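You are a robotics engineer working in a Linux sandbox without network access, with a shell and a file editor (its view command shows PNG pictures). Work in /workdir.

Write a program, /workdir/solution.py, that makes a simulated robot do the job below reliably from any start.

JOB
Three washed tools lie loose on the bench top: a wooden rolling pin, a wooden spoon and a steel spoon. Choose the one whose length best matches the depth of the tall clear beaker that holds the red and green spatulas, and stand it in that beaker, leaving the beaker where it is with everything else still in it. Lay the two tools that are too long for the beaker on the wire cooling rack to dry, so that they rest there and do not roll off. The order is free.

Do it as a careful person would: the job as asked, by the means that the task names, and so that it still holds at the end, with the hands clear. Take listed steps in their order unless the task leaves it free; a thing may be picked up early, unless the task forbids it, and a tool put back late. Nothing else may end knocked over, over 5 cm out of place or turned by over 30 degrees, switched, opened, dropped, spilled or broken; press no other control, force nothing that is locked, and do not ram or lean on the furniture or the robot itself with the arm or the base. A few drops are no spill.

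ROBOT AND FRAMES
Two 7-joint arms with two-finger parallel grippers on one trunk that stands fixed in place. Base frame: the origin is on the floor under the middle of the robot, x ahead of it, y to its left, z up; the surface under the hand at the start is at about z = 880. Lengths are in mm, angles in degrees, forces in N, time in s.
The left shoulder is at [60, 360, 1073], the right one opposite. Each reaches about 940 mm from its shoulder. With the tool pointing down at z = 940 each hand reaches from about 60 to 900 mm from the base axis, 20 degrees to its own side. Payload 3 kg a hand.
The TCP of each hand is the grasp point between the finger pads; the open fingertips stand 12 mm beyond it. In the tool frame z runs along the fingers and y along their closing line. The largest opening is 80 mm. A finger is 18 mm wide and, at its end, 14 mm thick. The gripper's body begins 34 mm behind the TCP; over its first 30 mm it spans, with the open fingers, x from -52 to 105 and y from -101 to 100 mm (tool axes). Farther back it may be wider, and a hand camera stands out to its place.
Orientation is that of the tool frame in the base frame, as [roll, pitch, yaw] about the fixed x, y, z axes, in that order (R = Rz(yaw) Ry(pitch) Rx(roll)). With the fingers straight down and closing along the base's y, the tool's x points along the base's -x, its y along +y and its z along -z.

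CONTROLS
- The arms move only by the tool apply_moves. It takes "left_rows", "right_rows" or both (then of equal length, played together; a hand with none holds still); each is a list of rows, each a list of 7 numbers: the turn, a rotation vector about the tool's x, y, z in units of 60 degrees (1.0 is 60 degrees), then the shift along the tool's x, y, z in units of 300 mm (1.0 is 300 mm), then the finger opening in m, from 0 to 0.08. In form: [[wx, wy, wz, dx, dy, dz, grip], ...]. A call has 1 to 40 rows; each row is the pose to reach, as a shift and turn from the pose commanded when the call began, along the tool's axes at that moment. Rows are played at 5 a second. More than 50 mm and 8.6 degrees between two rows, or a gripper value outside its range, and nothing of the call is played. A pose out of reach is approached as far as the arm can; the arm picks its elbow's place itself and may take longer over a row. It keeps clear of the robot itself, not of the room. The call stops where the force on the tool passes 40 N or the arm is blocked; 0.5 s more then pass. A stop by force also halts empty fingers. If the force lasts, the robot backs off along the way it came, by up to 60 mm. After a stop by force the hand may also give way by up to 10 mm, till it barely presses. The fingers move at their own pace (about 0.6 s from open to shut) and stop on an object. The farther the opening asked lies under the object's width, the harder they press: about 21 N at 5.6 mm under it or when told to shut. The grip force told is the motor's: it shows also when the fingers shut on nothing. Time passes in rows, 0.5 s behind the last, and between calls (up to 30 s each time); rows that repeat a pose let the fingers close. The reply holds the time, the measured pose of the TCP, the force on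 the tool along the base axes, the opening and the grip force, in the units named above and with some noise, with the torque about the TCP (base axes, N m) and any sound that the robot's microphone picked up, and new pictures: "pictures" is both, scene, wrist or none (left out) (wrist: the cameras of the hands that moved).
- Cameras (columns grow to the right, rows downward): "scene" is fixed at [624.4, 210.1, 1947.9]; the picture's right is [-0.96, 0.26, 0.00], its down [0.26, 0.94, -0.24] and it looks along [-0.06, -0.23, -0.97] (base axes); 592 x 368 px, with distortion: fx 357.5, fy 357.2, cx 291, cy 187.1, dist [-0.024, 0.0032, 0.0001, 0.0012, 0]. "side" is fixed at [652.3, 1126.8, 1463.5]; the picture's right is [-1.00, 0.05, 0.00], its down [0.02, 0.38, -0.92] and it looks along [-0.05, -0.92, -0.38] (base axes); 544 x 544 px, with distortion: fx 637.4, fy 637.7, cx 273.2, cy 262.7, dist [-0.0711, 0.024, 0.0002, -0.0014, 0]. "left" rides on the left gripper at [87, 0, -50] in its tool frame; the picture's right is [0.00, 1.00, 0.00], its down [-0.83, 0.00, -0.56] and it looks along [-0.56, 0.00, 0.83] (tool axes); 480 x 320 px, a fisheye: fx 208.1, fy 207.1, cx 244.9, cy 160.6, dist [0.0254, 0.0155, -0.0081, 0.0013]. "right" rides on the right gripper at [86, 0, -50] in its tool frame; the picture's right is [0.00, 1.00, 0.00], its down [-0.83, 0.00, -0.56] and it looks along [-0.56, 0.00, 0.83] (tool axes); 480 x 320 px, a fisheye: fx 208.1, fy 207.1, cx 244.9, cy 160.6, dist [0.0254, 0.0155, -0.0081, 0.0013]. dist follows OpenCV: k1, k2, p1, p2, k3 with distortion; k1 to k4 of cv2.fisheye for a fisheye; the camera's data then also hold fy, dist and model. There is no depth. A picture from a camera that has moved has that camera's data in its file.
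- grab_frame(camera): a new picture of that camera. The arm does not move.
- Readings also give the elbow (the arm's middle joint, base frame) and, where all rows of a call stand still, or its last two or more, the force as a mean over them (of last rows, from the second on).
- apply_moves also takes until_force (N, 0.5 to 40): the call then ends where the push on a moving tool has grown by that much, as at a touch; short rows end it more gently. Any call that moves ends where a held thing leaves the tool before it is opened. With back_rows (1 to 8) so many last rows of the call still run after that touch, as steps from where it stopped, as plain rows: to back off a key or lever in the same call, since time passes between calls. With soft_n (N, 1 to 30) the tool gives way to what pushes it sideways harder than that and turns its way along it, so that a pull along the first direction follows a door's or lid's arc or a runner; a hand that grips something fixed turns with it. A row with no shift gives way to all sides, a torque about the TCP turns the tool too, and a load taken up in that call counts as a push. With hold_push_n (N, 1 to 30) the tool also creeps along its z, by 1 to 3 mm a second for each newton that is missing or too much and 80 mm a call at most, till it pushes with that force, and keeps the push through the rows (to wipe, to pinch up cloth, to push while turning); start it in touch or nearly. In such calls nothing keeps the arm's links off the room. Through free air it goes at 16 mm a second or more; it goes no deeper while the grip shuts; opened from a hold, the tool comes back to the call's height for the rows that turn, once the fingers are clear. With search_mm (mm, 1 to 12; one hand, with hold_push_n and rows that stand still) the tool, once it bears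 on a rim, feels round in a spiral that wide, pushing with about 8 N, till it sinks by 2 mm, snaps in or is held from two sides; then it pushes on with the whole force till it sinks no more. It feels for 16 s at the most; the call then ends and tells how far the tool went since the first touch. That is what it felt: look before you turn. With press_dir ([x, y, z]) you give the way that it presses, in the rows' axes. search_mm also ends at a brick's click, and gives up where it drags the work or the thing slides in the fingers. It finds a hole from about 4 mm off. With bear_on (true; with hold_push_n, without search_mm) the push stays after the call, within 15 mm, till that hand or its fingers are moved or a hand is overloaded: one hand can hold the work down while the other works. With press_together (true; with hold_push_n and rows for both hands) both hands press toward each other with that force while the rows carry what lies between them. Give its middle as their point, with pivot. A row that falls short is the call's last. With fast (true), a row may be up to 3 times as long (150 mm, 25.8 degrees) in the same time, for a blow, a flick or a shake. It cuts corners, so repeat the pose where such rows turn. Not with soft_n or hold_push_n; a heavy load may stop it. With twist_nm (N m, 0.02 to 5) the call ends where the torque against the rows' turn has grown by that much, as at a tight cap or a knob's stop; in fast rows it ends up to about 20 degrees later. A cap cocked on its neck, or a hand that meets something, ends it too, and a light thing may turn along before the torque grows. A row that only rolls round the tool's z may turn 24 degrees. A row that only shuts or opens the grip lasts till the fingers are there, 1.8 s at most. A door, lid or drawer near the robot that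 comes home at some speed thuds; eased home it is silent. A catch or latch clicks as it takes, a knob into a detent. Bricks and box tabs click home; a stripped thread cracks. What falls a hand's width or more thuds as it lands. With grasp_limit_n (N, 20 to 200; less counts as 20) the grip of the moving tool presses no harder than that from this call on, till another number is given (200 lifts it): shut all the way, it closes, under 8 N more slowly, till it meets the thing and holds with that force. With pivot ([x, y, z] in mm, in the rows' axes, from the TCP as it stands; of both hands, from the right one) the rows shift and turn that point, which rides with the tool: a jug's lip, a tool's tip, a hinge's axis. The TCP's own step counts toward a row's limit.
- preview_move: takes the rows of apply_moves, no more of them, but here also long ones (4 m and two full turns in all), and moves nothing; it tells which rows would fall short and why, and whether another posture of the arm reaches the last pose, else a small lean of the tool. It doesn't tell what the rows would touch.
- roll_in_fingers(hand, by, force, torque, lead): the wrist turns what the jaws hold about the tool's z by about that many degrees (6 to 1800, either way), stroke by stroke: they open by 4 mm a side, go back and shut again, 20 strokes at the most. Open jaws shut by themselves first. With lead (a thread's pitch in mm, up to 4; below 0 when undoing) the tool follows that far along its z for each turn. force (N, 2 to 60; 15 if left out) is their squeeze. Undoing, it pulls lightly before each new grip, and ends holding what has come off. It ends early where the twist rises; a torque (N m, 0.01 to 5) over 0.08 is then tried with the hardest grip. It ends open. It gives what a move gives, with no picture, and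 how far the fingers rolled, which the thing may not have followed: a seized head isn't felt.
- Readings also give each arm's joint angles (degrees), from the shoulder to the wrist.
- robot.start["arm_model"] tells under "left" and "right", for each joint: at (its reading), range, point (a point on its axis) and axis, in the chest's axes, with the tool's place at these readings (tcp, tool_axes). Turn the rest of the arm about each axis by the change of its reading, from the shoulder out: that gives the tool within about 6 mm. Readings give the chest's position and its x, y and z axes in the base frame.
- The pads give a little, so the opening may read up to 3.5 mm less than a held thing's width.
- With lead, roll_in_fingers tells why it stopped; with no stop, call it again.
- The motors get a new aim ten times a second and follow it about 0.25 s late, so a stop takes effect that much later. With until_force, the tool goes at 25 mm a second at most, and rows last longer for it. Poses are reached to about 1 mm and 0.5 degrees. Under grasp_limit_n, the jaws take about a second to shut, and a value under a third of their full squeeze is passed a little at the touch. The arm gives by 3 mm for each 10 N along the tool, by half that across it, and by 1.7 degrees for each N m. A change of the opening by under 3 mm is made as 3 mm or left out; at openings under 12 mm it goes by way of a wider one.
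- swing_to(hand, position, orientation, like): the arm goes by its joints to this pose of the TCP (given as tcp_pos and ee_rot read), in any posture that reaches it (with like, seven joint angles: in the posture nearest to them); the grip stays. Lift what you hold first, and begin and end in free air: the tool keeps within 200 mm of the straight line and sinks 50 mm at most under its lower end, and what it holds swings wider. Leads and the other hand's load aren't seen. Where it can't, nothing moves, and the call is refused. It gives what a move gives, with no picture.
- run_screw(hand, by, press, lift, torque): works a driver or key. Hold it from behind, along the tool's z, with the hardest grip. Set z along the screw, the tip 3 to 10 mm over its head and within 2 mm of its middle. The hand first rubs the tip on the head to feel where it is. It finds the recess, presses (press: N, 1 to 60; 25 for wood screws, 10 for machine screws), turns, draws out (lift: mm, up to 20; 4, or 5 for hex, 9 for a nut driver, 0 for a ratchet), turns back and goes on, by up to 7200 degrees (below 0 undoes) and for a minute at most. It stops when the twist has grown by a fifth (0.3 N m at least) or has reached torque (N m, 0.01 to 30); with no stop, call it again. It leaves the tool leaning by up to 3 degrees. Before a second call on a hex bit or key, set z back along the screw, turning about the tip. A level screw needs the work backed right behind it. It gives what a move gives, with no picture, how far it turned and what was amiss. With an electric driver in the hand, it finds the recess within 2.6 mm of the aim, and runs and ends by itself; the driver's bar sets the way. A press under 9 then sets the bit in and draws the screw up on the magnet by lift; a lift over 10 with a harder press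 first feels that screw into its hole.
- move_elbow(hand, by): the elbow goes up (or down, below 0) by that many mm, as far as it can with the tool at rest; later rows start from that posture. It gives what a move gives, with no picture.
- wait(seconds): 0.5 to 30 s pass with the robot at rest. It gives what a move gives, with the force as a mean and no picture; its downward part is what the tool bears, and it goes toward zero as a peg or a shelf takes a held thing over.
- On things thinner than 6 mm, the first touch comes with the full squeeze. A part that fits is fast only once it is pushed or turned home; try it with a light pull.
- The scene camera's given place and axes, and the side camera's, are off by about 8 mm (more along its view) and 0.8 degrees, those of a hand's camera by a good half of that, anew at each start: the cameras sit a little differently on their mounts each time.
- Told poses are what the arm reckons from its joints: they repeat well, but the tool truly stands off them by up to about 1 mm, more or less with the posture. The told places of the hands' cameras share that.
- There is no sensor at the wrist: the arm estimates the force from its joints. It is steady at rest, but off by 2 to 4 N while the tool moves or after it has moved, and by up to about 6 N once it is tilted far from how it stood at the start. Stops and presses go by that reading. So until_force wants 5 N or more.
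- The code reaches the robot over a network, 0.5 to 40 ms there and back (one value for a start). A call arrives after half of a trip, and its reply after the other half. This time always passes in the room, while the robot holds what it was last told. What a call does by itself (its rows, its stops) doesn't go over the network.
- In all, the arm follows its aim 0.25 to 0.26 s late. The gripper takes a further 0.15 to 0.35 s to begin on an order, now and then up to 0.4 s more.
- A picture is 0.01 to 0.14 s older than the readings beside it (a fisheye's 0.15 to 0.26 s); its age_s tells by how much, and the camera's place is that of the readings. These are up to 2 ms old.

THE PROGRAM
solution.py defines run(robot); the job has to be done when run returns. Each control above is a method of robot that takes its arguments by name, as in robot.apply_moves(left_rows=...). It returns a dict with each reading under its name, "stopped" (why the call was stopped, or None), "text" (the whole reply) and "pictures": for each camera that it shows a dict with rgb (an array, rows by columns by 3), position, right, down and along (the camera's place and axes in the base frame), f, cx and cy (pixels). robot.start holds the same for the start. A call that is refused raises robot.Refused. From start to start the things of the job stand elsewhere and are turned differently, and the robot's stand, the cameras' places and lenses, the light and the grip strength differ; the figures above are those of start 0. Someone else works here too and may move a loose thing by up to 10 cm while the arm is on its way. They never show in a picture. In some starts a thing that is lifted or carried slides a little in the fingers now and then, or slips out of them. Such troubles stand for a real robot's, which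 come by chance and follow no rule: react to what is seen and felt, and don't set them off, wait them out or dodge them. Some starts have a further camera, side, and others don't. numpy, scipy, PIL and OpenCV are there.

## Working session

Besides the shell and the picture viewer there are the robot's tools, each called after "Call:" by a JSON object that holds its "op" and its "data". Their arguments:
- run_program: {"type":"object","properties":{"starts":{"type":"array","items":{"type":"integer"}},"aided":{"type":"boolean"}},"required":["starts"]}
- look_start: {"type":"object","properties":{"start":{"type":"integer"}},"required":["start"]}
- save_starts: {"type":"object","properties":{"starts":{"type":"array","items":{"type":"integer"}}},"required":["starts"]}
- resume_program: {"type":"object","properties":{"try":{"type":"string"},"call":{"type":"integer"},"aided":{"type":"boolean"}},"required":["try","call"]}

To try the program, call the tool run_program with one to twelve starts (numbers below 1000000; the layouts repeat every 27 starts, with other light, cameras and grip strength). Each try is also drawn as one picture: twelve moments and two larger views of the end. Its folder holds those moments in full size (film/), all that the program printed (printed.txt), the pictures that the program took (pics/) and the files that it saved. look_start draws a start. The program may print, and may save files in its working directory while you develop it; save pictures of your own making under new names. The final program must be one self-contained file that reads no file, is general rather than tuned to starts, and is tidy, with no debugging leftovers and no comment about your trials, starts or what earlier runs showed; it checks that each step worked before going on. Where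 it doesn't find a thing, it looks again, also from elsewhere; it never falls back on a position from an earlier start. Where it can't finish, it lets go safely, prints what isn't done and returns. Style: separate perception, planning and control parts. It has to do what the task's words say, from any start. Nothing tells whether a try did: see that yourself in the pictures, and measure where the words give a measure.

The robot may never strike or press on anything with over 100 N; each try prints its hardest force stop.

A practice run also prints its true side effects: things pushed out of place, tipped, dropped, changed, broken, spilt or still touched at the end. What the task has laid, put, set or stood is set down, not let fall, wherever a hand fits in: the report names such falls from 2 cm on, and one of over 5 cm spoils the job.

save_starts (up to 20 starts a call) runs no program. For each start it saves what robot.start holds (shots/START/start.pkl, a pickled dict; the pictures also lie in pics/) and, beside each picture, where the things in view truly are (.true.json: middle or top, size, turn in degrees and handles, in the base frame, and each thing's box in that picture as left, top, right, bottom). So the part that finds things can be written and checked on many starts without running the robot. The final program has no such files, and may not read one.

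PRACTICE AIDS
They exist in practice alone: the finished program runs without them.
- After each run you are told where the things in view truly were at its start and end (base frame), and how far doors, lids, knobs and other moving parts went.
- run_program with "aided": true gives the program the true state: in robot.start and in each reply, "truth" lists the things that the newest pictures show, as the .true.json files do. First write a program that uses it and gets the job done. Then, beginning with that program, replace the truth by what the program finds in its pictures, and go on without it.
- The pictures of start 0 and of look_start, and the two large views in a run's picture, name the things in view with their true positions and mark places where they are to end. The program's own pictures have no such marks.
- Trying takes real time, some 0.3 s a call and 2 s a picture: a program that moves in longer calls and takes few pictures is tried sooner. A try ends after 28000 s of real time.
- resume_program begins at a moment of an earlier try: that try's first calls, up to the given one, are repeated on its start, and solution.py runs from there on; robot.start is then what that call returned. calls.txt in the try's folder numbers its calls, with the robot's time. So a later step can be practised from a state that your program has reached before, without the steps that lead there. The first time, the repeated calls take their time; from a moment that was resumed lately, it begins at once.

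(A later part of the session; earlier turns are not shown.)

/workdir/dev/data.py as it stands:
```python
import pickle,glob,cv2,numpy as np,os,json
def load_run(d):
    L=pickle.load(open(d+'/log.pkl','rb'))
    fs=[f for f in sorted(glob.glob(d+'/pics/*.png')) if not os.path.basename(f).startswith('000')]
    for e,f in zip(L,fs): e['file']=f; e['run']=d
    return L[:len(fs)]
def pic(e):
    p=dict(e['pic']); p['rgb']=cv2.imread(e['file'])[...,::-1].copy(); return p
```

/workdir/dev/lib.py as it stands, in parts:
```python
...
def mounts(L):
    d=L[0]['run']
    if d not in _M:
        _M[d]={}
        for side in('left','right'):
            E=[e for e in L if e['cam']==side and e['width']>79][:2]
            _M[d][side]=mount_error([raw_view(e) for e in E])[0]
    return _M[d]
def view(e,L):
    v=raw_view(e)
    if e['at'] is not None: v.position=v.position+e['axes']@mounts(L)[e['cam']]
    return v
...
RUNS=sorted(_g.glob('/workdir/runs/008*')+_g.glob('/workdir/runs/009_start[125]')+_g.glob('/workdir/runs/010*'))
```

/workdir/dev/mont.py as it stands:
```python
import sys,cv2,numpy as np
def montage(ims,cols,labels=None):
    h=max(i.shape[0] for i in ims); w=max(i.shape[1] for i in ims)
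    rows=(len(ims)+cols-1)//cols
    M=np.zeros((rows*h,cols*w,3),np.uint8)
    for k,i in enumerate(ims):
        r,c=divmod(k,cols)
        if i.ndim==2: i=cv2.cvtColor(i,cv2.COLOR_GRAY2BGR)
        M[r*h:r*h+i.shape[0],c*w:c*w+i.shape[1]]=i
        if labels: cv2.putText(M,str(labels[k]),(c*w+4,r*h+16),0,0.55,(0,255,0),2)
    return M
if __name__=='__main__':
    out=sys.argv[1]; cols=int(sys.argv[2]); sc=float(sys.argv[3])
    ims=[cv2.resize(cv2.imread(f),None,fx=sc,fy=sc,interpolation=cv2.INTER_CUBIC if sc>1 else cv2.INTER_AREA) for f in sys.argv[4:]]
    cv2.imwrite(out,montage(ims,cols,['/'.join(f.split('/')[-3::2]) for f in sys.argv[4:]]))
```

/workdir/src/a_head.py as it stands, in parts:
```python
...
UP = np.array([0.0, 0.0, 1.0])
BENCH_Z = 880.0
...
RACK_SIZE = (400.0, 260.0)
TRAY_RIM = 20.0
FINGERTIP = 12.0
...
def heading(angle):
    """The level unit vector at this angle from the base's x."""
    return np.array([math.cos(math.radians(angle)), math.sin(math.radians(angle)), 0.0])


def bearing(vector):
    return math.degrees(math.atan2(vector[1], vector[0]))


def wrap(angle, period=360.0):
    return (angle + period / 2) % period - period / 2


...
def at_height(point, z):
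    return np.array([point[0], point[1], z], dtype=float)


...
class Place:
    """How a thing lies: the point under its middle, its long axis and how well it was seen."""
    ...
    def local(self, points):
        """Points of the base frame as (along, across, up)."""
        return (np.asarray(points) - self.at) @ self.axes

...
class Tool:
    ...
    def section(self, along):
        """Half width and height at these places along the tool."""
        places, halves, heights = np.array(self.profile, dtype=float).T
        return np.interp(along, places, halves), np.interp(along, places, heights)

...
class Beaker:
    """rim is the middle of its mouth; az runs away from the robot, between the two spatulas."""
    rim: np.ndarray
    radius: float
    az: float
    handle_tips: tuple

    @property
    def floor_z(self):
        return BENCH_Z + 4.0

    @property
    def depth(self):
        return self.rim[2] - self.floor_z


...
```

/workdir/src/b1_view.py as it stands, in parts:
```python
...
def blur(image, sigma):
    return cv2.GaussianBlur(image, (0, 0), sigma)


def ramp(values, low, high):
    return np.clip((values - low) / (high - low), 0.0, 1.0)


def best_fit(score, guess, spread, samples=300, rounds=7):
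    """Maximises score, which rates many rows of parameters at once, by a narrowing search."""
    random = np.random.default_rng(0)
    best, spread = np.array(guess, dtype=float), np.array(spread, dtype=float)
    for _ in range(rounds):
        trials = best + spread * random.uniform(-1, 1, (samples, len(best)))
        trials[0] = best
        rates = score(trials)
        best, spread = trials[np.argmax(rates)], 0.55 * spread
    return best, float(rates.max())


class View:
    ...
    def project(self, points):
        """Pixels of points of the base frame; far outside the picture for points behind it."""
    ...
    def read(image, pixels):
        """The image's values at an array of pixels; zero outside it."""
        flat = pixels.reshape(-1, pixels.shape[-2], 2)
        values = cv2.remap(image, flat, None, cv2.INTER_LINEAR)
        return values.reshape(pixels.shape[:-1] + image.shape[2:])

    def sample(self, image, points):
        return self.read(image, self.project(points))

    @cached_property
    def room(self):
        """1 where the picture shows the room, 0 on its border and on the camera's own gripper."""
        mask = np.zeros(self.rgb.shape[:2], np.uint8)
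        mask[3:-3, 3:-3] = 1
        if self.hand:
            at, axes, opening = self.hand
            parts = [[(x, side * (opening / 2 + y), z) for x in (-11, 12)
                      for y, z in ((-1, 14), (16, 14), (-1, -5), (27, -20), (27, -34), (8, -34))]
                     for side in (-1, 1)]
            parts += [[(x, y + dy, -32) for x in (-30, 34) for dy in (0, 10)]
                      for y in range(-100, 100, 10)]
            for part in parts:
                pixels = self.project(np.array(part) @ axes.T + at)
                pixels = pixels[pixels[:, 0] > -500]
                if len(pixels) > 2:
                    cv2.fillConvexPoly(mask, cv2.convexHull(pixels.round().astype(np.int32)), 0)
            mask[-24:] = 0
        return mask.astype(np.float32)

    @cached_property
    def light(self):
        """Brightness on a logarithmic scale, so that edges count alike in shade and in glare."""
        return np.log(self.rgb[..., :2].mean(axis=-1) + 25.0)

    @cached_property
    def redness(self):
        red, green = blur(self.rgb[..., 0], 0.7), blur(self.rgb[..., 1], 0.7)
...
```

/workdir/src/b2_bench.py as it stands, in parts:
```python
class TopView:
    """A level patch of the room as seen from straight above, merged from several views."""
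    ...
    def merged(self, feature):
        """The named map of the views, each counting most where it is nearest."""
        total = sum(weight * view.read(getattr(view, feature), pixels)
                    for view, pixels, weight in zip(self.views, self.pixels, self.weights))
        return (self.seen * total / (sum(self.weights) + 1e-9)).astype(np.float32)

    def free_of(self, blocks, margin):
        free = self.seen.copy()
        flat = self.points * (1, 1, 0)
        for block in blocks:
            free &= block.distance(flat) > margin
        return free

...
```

View /tmp/m.png

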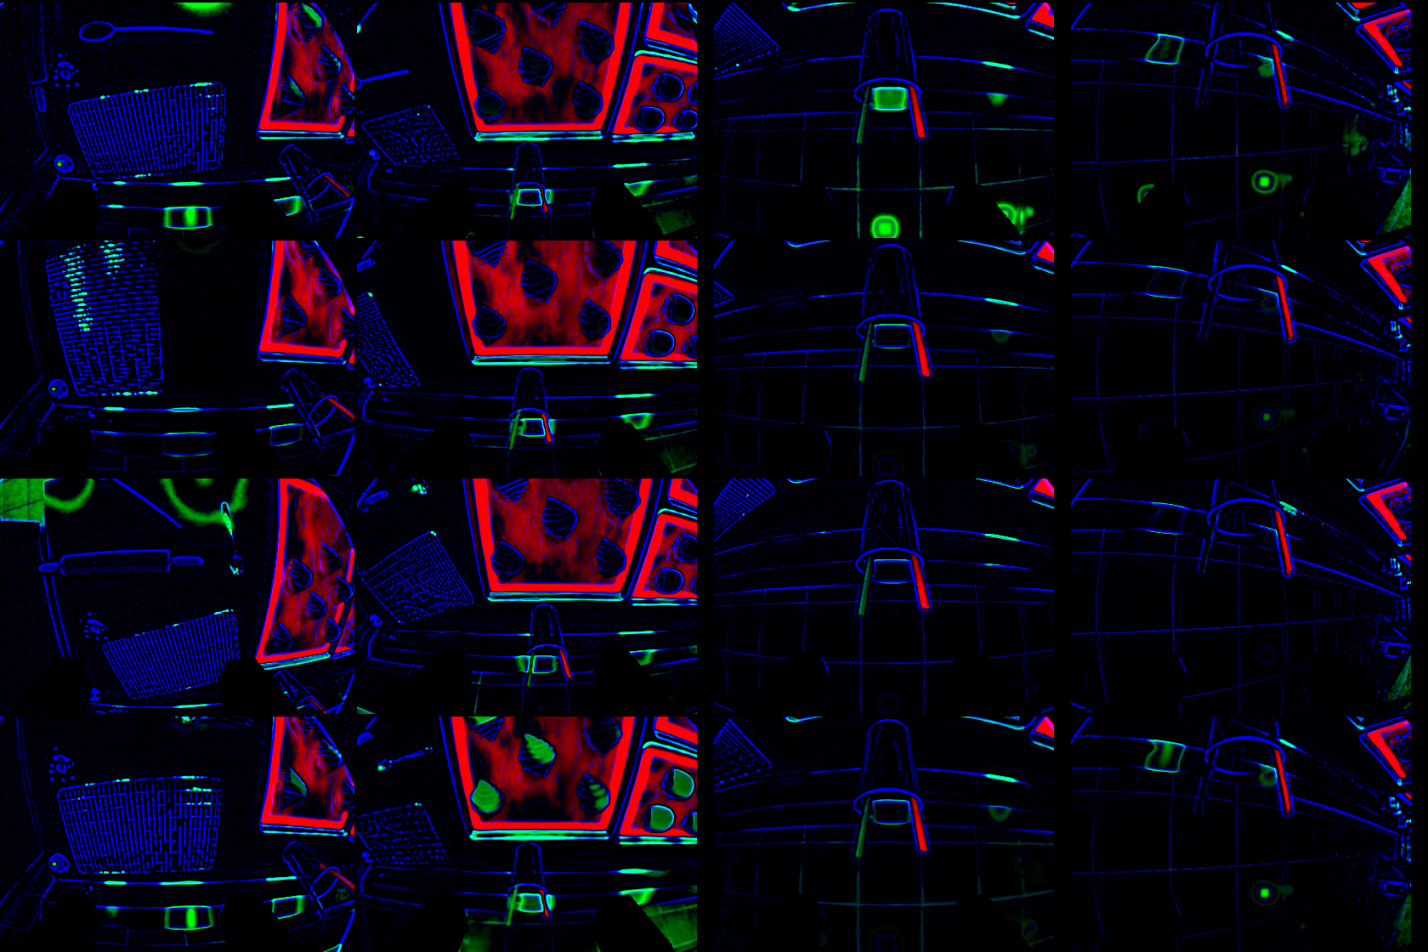

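```bash
cd /workdir && python3 - <<'EOF'
s=open('src/b1_view.py').read()
a=s.index('    @cached_property\n    def red(self)'); b=s.index('    @cached_property\n    def warmth')
s=s[:a]+'''    @cached_property
    def tint(self):
        """How much redder than its surroundings a narrow thing is; below zero for a green one."""
        levels = np.clip(400 * self.redness + 40, 0, 255).astype(np.uint8)
        return self.room * (blur(levels.astype(np.float32), 0.8) - cv2.medianBlur(levels, 31)) / 400

    @cached_property
    def red(self):
        return blur(ramp(self.tint, 0.05, 0.2), 1.2)

    @cached_property
    def green(self):
        return blur(ramp(-self.tint, 0.012, 0.045), 1.2)

    @cached_property
    def glints(self):
        """1 on thin light lines."""
        return self.room * blur(ramp(self.ridges, self.grain, self.grain + 0.03), 0.8)

'''+s[b:]
open('src/b1_view.py','w').write(s)
EOF
cat > src/b3_beaker.py <<'EOF'


def beaker_guess(views, low, high, blocks):
    """Searches a patch for a ring of light with a red and a green handle rising from it."""
    rim_z, radius = BENCH_Z + BEAKER_HEIGHT, BEAKER_RADIUS
    top = TopView(views, low, high, rim_z, 3.0)
    above = [TopView(views, low, high, rim_z + rise, top.step) for rise in (15, 35, 55, 70)]
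    red, green = (np.mean([layer.merged(colour) for layer in above], axis=0)
                  for colour in ("red", "green"))
    glints = top.merged("glints")

    def beside(image, angle, distance):
        shift = -distance * heading(angle)[:2] / top.step
        return np.roll(image, shift.round().astype(int), axis=(0, 1))

    angles = np.arange(0.0, 360.0, 7.5)
    ring = np.mean([beside(glints, angle, radius) - 0.7 * beside(glints, angle, radius + 10)
                    for angle in angles], axis=0).clip(0.0) * top.free_of(blocks, 30.0)
    red, green = (cv2.dilate(colour, np.ones((3, 3))) for colour in (red, green))
    rates = np.array([ring * beside(red, angle + 90, radius) * beside(green, angle - 90, radius)
                      for angle in angles]) ** (1 / 3)
    turn, row, column = np.unravel_index(np.argmax(rates), rates.shape)
    rim, az = top.points[row, column], angles[turn]
    tips = tuple(rim + radius * heading(az + side) + 80.0 * UP for side in (90, -90))
    return Beaker(rim, radius, az, tips, rates.max())


def fit_rim(views, guess, free):
    """The middle and radius of the rim; its height and radius may vary by free."""
    circle = np.array([heading(angle) for angle in range(0, 360, 5)])

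    def score(trials):
        points = trials[:, None, :3] + trials[:, None, 3:] * circle
        return np.mean([view.sample(view.glints, points).mean(axis=1) for view in views], axis=0)

    fit, rate = best_fit(score, (*guess.rim, guess.radius), (10.0, 10.0, free, free / 4), 400)
    return fit[:3], fit[3], rate


def fit_handle(views, colour, rim, radius, tip):
    """The tip of a spatula's handle that leans on the rim, and how well it was seen."""
    shares = np.linspace(0.15, 1.25, 23)[:, None]
    signs = np.where(shares[:, 0] < 1.0, 1.0, -1.0)

    def ends(trials):
        angles = np.radians(trials[:, :1] + trials[:, 1:2] * (0.0, 1.0))
        reach = radius - 6.0 + trials[:, 2:3] * (0.0, 1.0)
        return rim + np.stack([reach * np.cos(angles), reach * np.sin(angles),
                               trials[:, 3:4] * (0.0, 1.0)], axis=-1)

    def score(trials):
        line = ends(trials)
        points = line[:, :1] + shares * (line[:, 1:] - line[:, :1])
        return np.mean([view.sample(getattr(view, colour), points) @ signs for view in views],
                       axis=0) / (signs > 0).sum()

    fit, rate = best_fit(score, (bearing(tip - rim), 0.0, 10.0, 80.0), (25.0, 8.0, 10.0, 20.0))
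    return ends(fit[None])[0, 1], rate


def fit_beaker(views, guess, free):
    rim, radius, rate = fit_rim(views, guess, free)
    (red, red_rate), (green, green_rate) = (
        fit_handle(views, colour, rim, radius, tip)
        for colour, tip in zip(("red", "green"), guess.handle_tips))
    az = wrap(bearing(red - green) - 90.0, 180.0)
    print(np.round([rate,red_rate,green_rate],2),end=' ')
    return Beaker(rim, radius, az, (red, green), min(rate, red_rate, green_rate))
EOF
python3 - <<'EOF'
s=open('/workdir/src/a_head.py').read()
s=s.replace("    handle_tips: tuple\n","    handle_tips: tuple\n    score: float\n").replace("TRAY_RIM = 20.0","TRAY_RIM = 15.0\nBEAKER_HEIGHT = 172.0\nBEAKER_RADIUS = 55.0")
open('/workdir/src/a_head.py','w').write(s)
EOF
cat > /tmp/t9.py <<'EOF'
exec(open('/workdir/dev/lib.py').read())
np.set_printoptions(linewidth=200,suppress=True,precision=1)
for d in RUNS:
    L=load_run(d)
    E=[e for e in L if e['tag']=='find_beaker']; V=[view(e,L) for e in E]
    c=np.array([*L[-1]['T']['beaker']['top'][:2],1052.])
    t0=time.time()
    g=beaker_guess(V[:1],(450,-200),(1060,750),[])
    g2=beaker_guess(V[1:2],g.rim[:2]-190,g.rim[:2]+190,[])
    print(d[-8:],g.rim-c,g.az,round(g.score,2),g2.rim-c,g2.az,round(g2.score,2),end=' ')
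    b=fit_beaker(V[1:3],g2,14.0)
    print(b.rim-c,round(b.radius,1),round(b.az,1),[Place(c,32).local(t) for t in b.handle_tips])
print(time.time()-t0)
EOF
python3 /tmp/t9.py | sed 's/array//g'
```

```text
8_start0 [-3. -2.  0.] 37.5 0.67 [ 2. -3.  0.] 37.5 0.7 [0.7 1.  1. ] [ 8.2 -4.2 -5.1] 54.6 31.7 [([-0.8, 51.2, 79.4]), ([ -1.5, -65.3,  80.5])]
9_start1 [-14.   2.   0.] 37.5 0.74 [-6. -2.  0.] 37.5 0.7 [0.7 1.  1. ] [-3.1 -0.9 -3.4] 53.8 31.3 [([-5.7, 58. , 78.5]), ([ -7.2, -56.7,  78.2])]
9_start2 [-8. -2.  0.] 22.5 0.59 [-6.  0.  0.] 37.5 0.67 [0.7 1.  1. ] [ 5.1  0.1 -6.7] 55.2 32.3 [([-0.3, 56.9, 77.6]), ([  0.3, -62.8,  78.1])]
9_start5 [-436.  198.    0.] 30.0 0.55 [-626.    8.    0.] 0.0 0.0 [0. 0. 0.] [-626.    8.    0.] 55.0 0.0 [([-495.4,  388.5,   80. ]), ([-557.9,  288.5,   80. ])]
0_start1 [-14.  -1.   0.] 37.5 0.74 [-6.  1.  0.] 37.5 0.71 [0.7 1.  1. ] [ 0.3 -0.9 -5.2] 54.4 30.5 [([-1.1, 57.1, 77.8]), ([ -4.1, -59.6,  77.1])]
_start14 [-11.   0.   0.] 37.5 0.64 [-6.  2.  0.] 37.5 0.72 [0.7 1.  1. ] [-2.1  1.  -4.2] 54.0 32.0 [([-6.7, 59.5, 78.1]), ([ -6.7, -56.1,  78.8])]
_start19 [-8. -4.  0.] 22.5 0.68 [-3.  1.  0.] 37.5 0.67 [0.7 1.  0.9] [-1.3  1.  -3. ] 53.6 31.2 [([-5.8, 59.1, 80.8]), ([ -7.5, -57. ,  79.7])]
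0_start2 [-8. -2.  0.] 22.5 0.58 [-6.  0.  0.] 37.5 0.64 [0.7 1.  1. ] [ 2.   1.3 -5.5] 54.9 32.4 [([-2.8, 59. , 78. ]), ([ -2.1, -59.1,  79. ])]
_start20 [-347. -134.    0.] 217.5 0.59 [-165.  -33.    0.] 352.5 0.03 [0.1 0.3 0.1] [-172.3  -22.2   12.9] 56.0 -3.9 [([-85.7,  88.6,  97.9]), ([-142.7,    9.9,   99.3])]
_start26 [-8. -3.  0.] 37.5 0.6 [-3. -1.  0.] 37.5 0.71 [0.7 1.  1. ] [-2.7 -0.8 -1.4] 53.8 31.7 [([-6.2, 58. , 80.1]), ([ -6.8, -57.1,  81.5])]
0_start3 [-8. -4.  0.] 30.0 0.59 [-3. -2.  0.] 30.0 0.71 [0.7 0.9 1. ] [ 4.  -2.1 -5.6] 55.2 31.6 [([-2.4, 55.2, 77.2]), ([ -3.2, -61. ,  79.5])]
0_start9 [-13.  -1.   0.] 37.5 0.67 [-8. -2.  0.] 37.5 0.67 [0.7 1.  1. ] [ 0.6 -1.4 -6.7] 54.4 31.6 [([-3. , 57. , 76.7]), ([ -3.9, -59.7,  76.3])]
0.18015432357788086
```

```bash
cd /workdir && sed -i '/print(np.round(\[rate/d' src/b3_beaker.py && cat > /tmp/t9.py <<'EOF'
exec(open('/workdir/dev/lib.py').read())
np.set_printoptions(linewidth=200,suppress=True,precision=1)
for d in RUNS:
    L=load_run(d)
    E=[e for e in L if e['tag']=='find_beaker']; V=[view(e,L) for e in E]
    c=np.array([*L[-1]['T']['beaker']['top'][:2],1052.])
    g2=beaker_guess(V[1:2],c[:2]-190,c[:2]+190,[])
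    print(d[-8:],mounts(L)['left'],end=' ')
    for vs,fr in((V[1:4],14),(V[0:4],14),(V[1:3],0),(V[2:3],0)):
        b=fit_beaker(vs,replace(g2,rim=at_height(g2.rim,1049.5),radius=54.3),fr)
        print(b.rim-c,round(b.radius,1),round(b.score,2),end=' | ')
    print()
EOF
python3 /tmp/t9.py | sed 's/array//g'
```

```text
8_start0 [-3.7  1.4 -4.9] [ 6.8 -4.4 -4.2] 54.3 0.61 | [ 6.6 -4.2 -4.5] 54.5 0.59 | [ 4.7 -5.  -2.5] 54.3 0.65 | [ 4.1 -6.7 -2.5] 54.3 0.74 | 
9_start1 [0.9 3.5 8.2] [-1.6 -0.5 -4.3] 53.9 0.69 | [-2.6 -0.7 -4.3] 53.8 0.69 | [-3.4 -0.8 -2.5] 54.3 0.69 | [-2.9 -0.8 -2.5] 54.3 0.72 | 
9_start2 [-2.7 -1.2 -0.7] [ 4.3 -0.  -6.4] 54.9 0.63 | [ 3.  -0.1 -5.9] 54.7 0.61 | [-1.1 -1.5 -2.5] 54.3 0.59 | [-0.1 -2.7 -2.5] 54.3 0.73 | 
9_start5 [ 5.7 -0.7 -0.9] [ 2.3 -2.5 -3. ] 54.1 0.71 | [ 2.4 -2.4 -2.9] 54.3 0.67 | [ 1.7 -2.7 -2.5] 54.3 0.69 | [ 1.8 -2.2 -2.5] 54.3 0.76 | 
0_start1 [1.  3.4 8. ] [-1.  -1.  -4.5] 54.1 0.69 | [-2.2 -1.1 -4.5] 53.8 0.69 | [-2.9 -1.7 -2.5] 54.3 0.67 | [-3.  -2.5 -2.5] 54.3 0.72 | 
_start14 [ 1.9 -1.8  3.7] [-0.5  1.5 -5.4] 54.1 0.72 | [-1.3  1.3 -5.4] 54.1 0.68 | [-3.7  0.7 -2.5] 54.3 0.68 | [-4.  -0.2 -2.5] 54.3 0.72 | 
_start19 [-3.2 -3.2  2.7] [ 1.1  1.1 -4.7] 53.7 0.66 | [ 0.6  0.5 -4.9] 53.4 0.65 | [-1.3  1.2 -2.5] 54.3 0.67 | [-2.   0.8 -2.5] 54.3 0.72 | 
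0_start2 [-2.7 -0.3 -0.6] [ 1.8  1.1 -5.5] 54.8 0.65 | [ 1.5  1.2 -5.4] 54.9 0.62 | [-2.2  0.3 -2.5] 54.3 0.63 | [-1.5 -0.5 -2.5] 54.3 0.73 | 
_start20 [-7.3  1.5  7.2] [ 3.7  0.3 -4. ] 54.8 0.65 | [ 3.3  0.  -4. ] 54.7 0.65 | [ 1.3 -0.3 -2.5] 54.3 0.69 | [ 1.7  0.3 -2.5] 54.3 0.76 | 
_start26 [-4.2  1.4  5. ] [ 0.6 -0.  -3.7] 54.4 0.7 | [ 0.2 -0.3 -3.6] 54.5 0.65 | [-0.8 -0.3 -2.5] 54.3 0.71 | [-1.   0.3 -2.5] 54.3 0.77 | 
0_start3 [ 1.5  3.4 -5.4] [ 3.9 -2.  -5.5] 55.1 0.71 | [ 3.  -1.8 -5.5] 55.0 0.7 | [-0.9 -3.3 -2.5] 54.3 0.69 | [-0.7 -4.6 -2.5] 54.3 0.77 | 
0_start9 [-2.2  0.6  0.5] [-0.8 -2.2 -5.7] 54.0 0.64 | [-0.9 -2.  -6.3] 53.9 0.64 | [-4.1 -2.6 -2.5] 54.3 0.6 | [-4.3 -4.2 -2.5] 54.3 0.66 | 
```

```bash
cd /workdir && cat > /tmp/t10.py <<'EOF'
exec(open('/workdir/dev/lib.py').read())
ims=[]
for d in RUNS:
    L=load_run(d)
    E=[e for e in L if e['tag'] in('hand_over','lower_into_beaker')]
    print(d[-10:],[(e['cam'][0],(np.round(np.array(e['T']['spoon']['centre'])-e['at']).astype(int).tolist(),int(e['T']['spoon']['tilt']),int(e['T']['spoon']['yaw']),round(e['width'],1)) if 'spoon' in e['seen'] else None) for e in E[:5]][1:])
    if d[-10:] in('010_start1','10_start19','10_start26'): ims+=[cv2.imread(e['file'])[:290,130:360] for e in [E[k] for k in(1,3,4,6,7,10,)]]
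cv2.imwrite('/tmp/m.png',montage(ims,6))
EOF
python3 /tmp/t10.py
```

```text
008_start0 [('l', ([-118, -95, -300], 10, -96, 40.0)), ('r', ([-1, 5, 7], 91, 172, 6.0)), ('l', ([41, -2, -107], 91, 173, 40.0)), ('l', ([-1, -1, -74], 91, 173, 40.0))]
009_start1 [('l', ([-91, -29, -377], 1, 90, 40.0)), ('l', ([-90, -29, -378], 1, 90, 40.0)), ('l', ([-89, -31, -379], 1, 90, 40.0)), ('l', ([-90, -30, -379], 9, 87, 40.0))]
009_start2 [('l', ([-95, -6, -378], 2, 151, 40.0)), ('l', ([-94, -7, -377], 1, 150, 40.0)), ('l', ([-94, -8, -378], 1, 151, 40.0)), ('l', ([-94, -8, -379], 1, 151, 40.0))]
009_start5 [('l', ([-98, -48, -377], 12, 109, 40.0)), ('l', ([-159, -49, -302], 12, 109, 40.0)), ('l', ([-66, -86, -378], 1, 111, 40.0)), ('l', ([-127, -85, -302], 1, 111, 40.0))]
010_start1 [('l', ([43, 0, -110], 90, -136, 40.0)), ('l', ([0, 0, -77], 90, -135, 40.0)), ('r', ([0, 111, -54], 92, 92, 29.9)), ('l', ([0, -6, -76], 92, 93, 2.5))]
10_start14 [('l', ([42, -2, -110], 90, -175, 40.0)), ('l', ([-2, -1, -76], 90, -175, 40.0)), ('r', ([-1, 109, -54], 91, 121, 30.1)), ('l', ([-2, -6, -76], 91, 121, 2.6))]
10_start19 [('l', ([43, -1, -108], 90, 29, 40.0)), ('l', ([1, -1, -76], 90, 28, 40.0)), ('r', ([0, 110, -54], 91, 86, 30.2)), ('l', ([0, -8, -76], 91, 86, 2.6))]
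010_start2 [('l', ([44, 2, -103], 89, -101, 40.0)), ('l', ([0, 1, -69], 89, -100, 40.0)), ('r', ([0, 117, -47], 96, 91, 30.2)), ('l', ([0, 0, -69], 96, 91, 2.7))]
10_start20 [('l', ([42, -3, -110], 92, 30, 40.0)), ('l', ([1, -2, -76], 92, 29, 40.0))]
10_start26 [('l', ([44, 0, -106], 92, 93, 39.9)), ('l', ([0, 0, -74], 92, 92, 39.9)), ('r', ([1, 113, -52], 93, 93, 29.8)), ('l', ([0, -4, -74], 93, 93, 2.7))]
010_start3 []
010_start9 [('l', ([43, -1, -108], 90, 62, 39.9)), ('l', ([0, 0, -75], 90, 102, 39.9)), ('r', ([0, 110, -53], 92, 90, 30.0)), ('l', ([-1, -6, -74], 92, 90, 2.7))]
```

View /tmp/m.png

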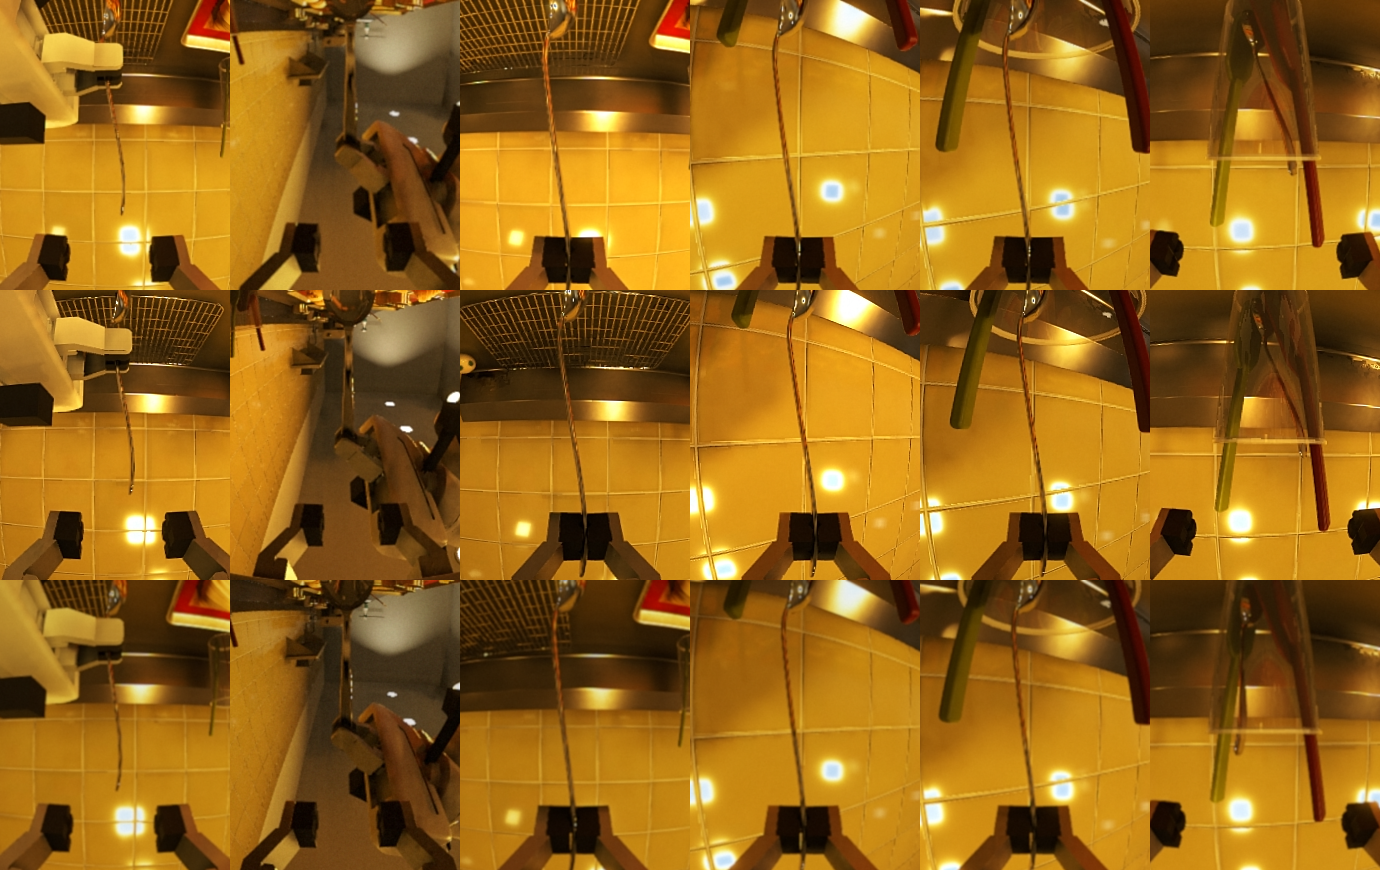

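```bash
cd /workdir && python3 - <<'EOF'
s=open('src/b1_view.py').read()
a=s.index('        levels = np.clip(400 * self.redness'); b=s.index('    @cached_property\n    def red(self)')
s=s[:a]+'''        return self.room * prominence(self.redness, 400.0, 31)

'''+s[b:]
s=s.replace('''    @cached_property
    def warmth(self):''','''    @cached_property
    def dark_lines(self):
        return self.room * blur(ramp(-prominence(self.light, 80.0, 17), 0.02, 0.2), 0.8)

    @cached_property
    def warmth(self):''')
s=s.replace('''def best_fit(''','''def prominence(image, gain, window):
    """How far an image stands above the median of its surroundings; gain sets the fineness."""
    levels = np.clip(128 + gain * (image - np.median(image)), 0, 255).astype(np.uint8)
    return (levels.astype(np.float32) - cv2.medianBlur(levels, window)) / gain


def best_fit(''')
open('src/b1_view.py','w').write(s)
EOF
cat >> src/b3_beaker.py <<'EOF'


def fit_upright(view, tool, grip, along, az, end_shown):
    """A spoon that hangs bowl down from fingers at grip, seen edge-on by a camera that faces az.

    along is where the fingers are thought to hold it. Returns the middle of the stretch by which
    its handle is to be taken, its lowest point, and how well it was seen.
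    """
    end = -tool.length / 2
    places = np.arange(end - 15.0, 0.0, 2.0) if end_shown else np.arange(along + 16.0, 28.0, 2.0)
    weights = np.where(places < end, -1.0, 1.0) / (places >= end).sum()

    def line(trials, places, facing):
        slide, aside, slope = trials.T[..., None]
        arch = tool.section(places)[1] - tool.section(along)[1]
        across = aside + facing * arch + slope * (places - along)
        return (grip + across[..., None] * heading(az + 90)
                - (places - along + slide)[..., None] * UP)

    fits = []
    for facing in (-1, 1):
        spread = (16.0, 9.0, 0.2) if end_shown else (0.0, 2.0, 0.2)
        fit, rate = best_fit(lambda t: view.sample(view.dark_lines, line(t, places, facing))
                             @ weights, np.zeros(3), spread, 1200)
        fits.append((*line(fit[None], np.array([end + HANDOVER_GRIP, -end]), facing)[0], rate, facing, fit, line(fit[None],places,facing)[0]))
    return max(fits, key=lambda fit: fit[2])
EOF
cat > /tmp/t11.py <<'EOF'
exec(open('/workdir/dev/lib.py').read())
np.set_printoptions(linewidth=200,suppress=True,precision=2)
ims=[]
for d in RUNS[4:]:
    L=load_run(d)
    E=[e for e in L if e['tag'] in('hand_over','lower_into_beaker')]
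    if len(E)<2: continue
    for k in (1,6):
        if k>=len(E): continue
        e=E[k]; v=view(e,L)
        if k==1: r=fit_upright(v,STEEL_SPOON,E[0]['at'],5.5,0.0,True); ref=r[0]
        else: r=fit_upright(v,STEEL_SPOON,e['at'],-94.5+18,32.0,False); ref=r[1]
        c=np.array(e['T']['spoon']['centre'])
        print(d[-10:],k,Place(c,0 if k==1 else 32).local(ref),round(r[2],2),r[3],r[4],Place(e['at'],32).local(ref)[1].round(1) if k==6 else '',e['T']['spoon']['tilt'])
        im=cv2.resize(cv2.imread(e['file'])[:260,200:290],None,fx=1.5,fy=1.5)
        for u in v.project(r[5]): cv2.circle(im,tuple(((u-(200,0)+.5)*1.5-.5).round().astype(int).tolist()),0,(255,0,0),-1)
        ims.append(im)
cv2.imwrite('/tmp/m.png',montage(ims,13))
EOF
python3 /tmp/t11.py
```

```text
010_start1 1 [-0.6   7.81 75.71] 0.6 -1 [0.99 3.48 0.  ]  90
010_start1 6 [-14.51  -5.79 -96.2 ] 0.83 -1 [0.   1.13 0.  ] -11.4 91
10_start14 1 [ 0.3   7.7  73.89] 0.59 -1 [2.21 4.62 0.02]  90
10_start14 6 [-12.68  -7.82 -97.  ] 0.86 -1 [ 0.    1.05 -0.01] -13.4 91
10_start19 1 [-0.3   8.42 75.07] 0.66 -1 [0.63 6.12 0.02]  90
10_start19 6 [-15.28  -7.46 -96.2 ] 0.79 -1 [ 0.    1.54 -0.01] -13.6 91
010_start2 1 [-0.3   9.37 74.77] 0.66 -1 [-5.67  6.54 -0.02]  89
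010_start2 6 [ -13.26   -2.01 -103.7 ] 0.79 -1 [ 0.   -0.19  0.06] -1.9 96
10_start20 1 [-0.9   6.77 76.32] 0.67 -1 [0.08 3.94 0.03]  92
10_start26 1 [ 0.4   4.27 74.58] 0.6 -1 [-0.18  5.19  0.05]  92
10_start26 6 [-13.81  -4.52 -98.5 ] 0.83 -1 [0.   0.77 0.02] -8.1 93
010_start9 1 [ 0.4   7.13 74.08] 0.59 -1 [1.42 3.07 0.01]  90
010_start9 6 [-13.44  -6.62 -97.6 ] 0.83 -1 [ 0.   -0.59  0.01] -11.7 92
```

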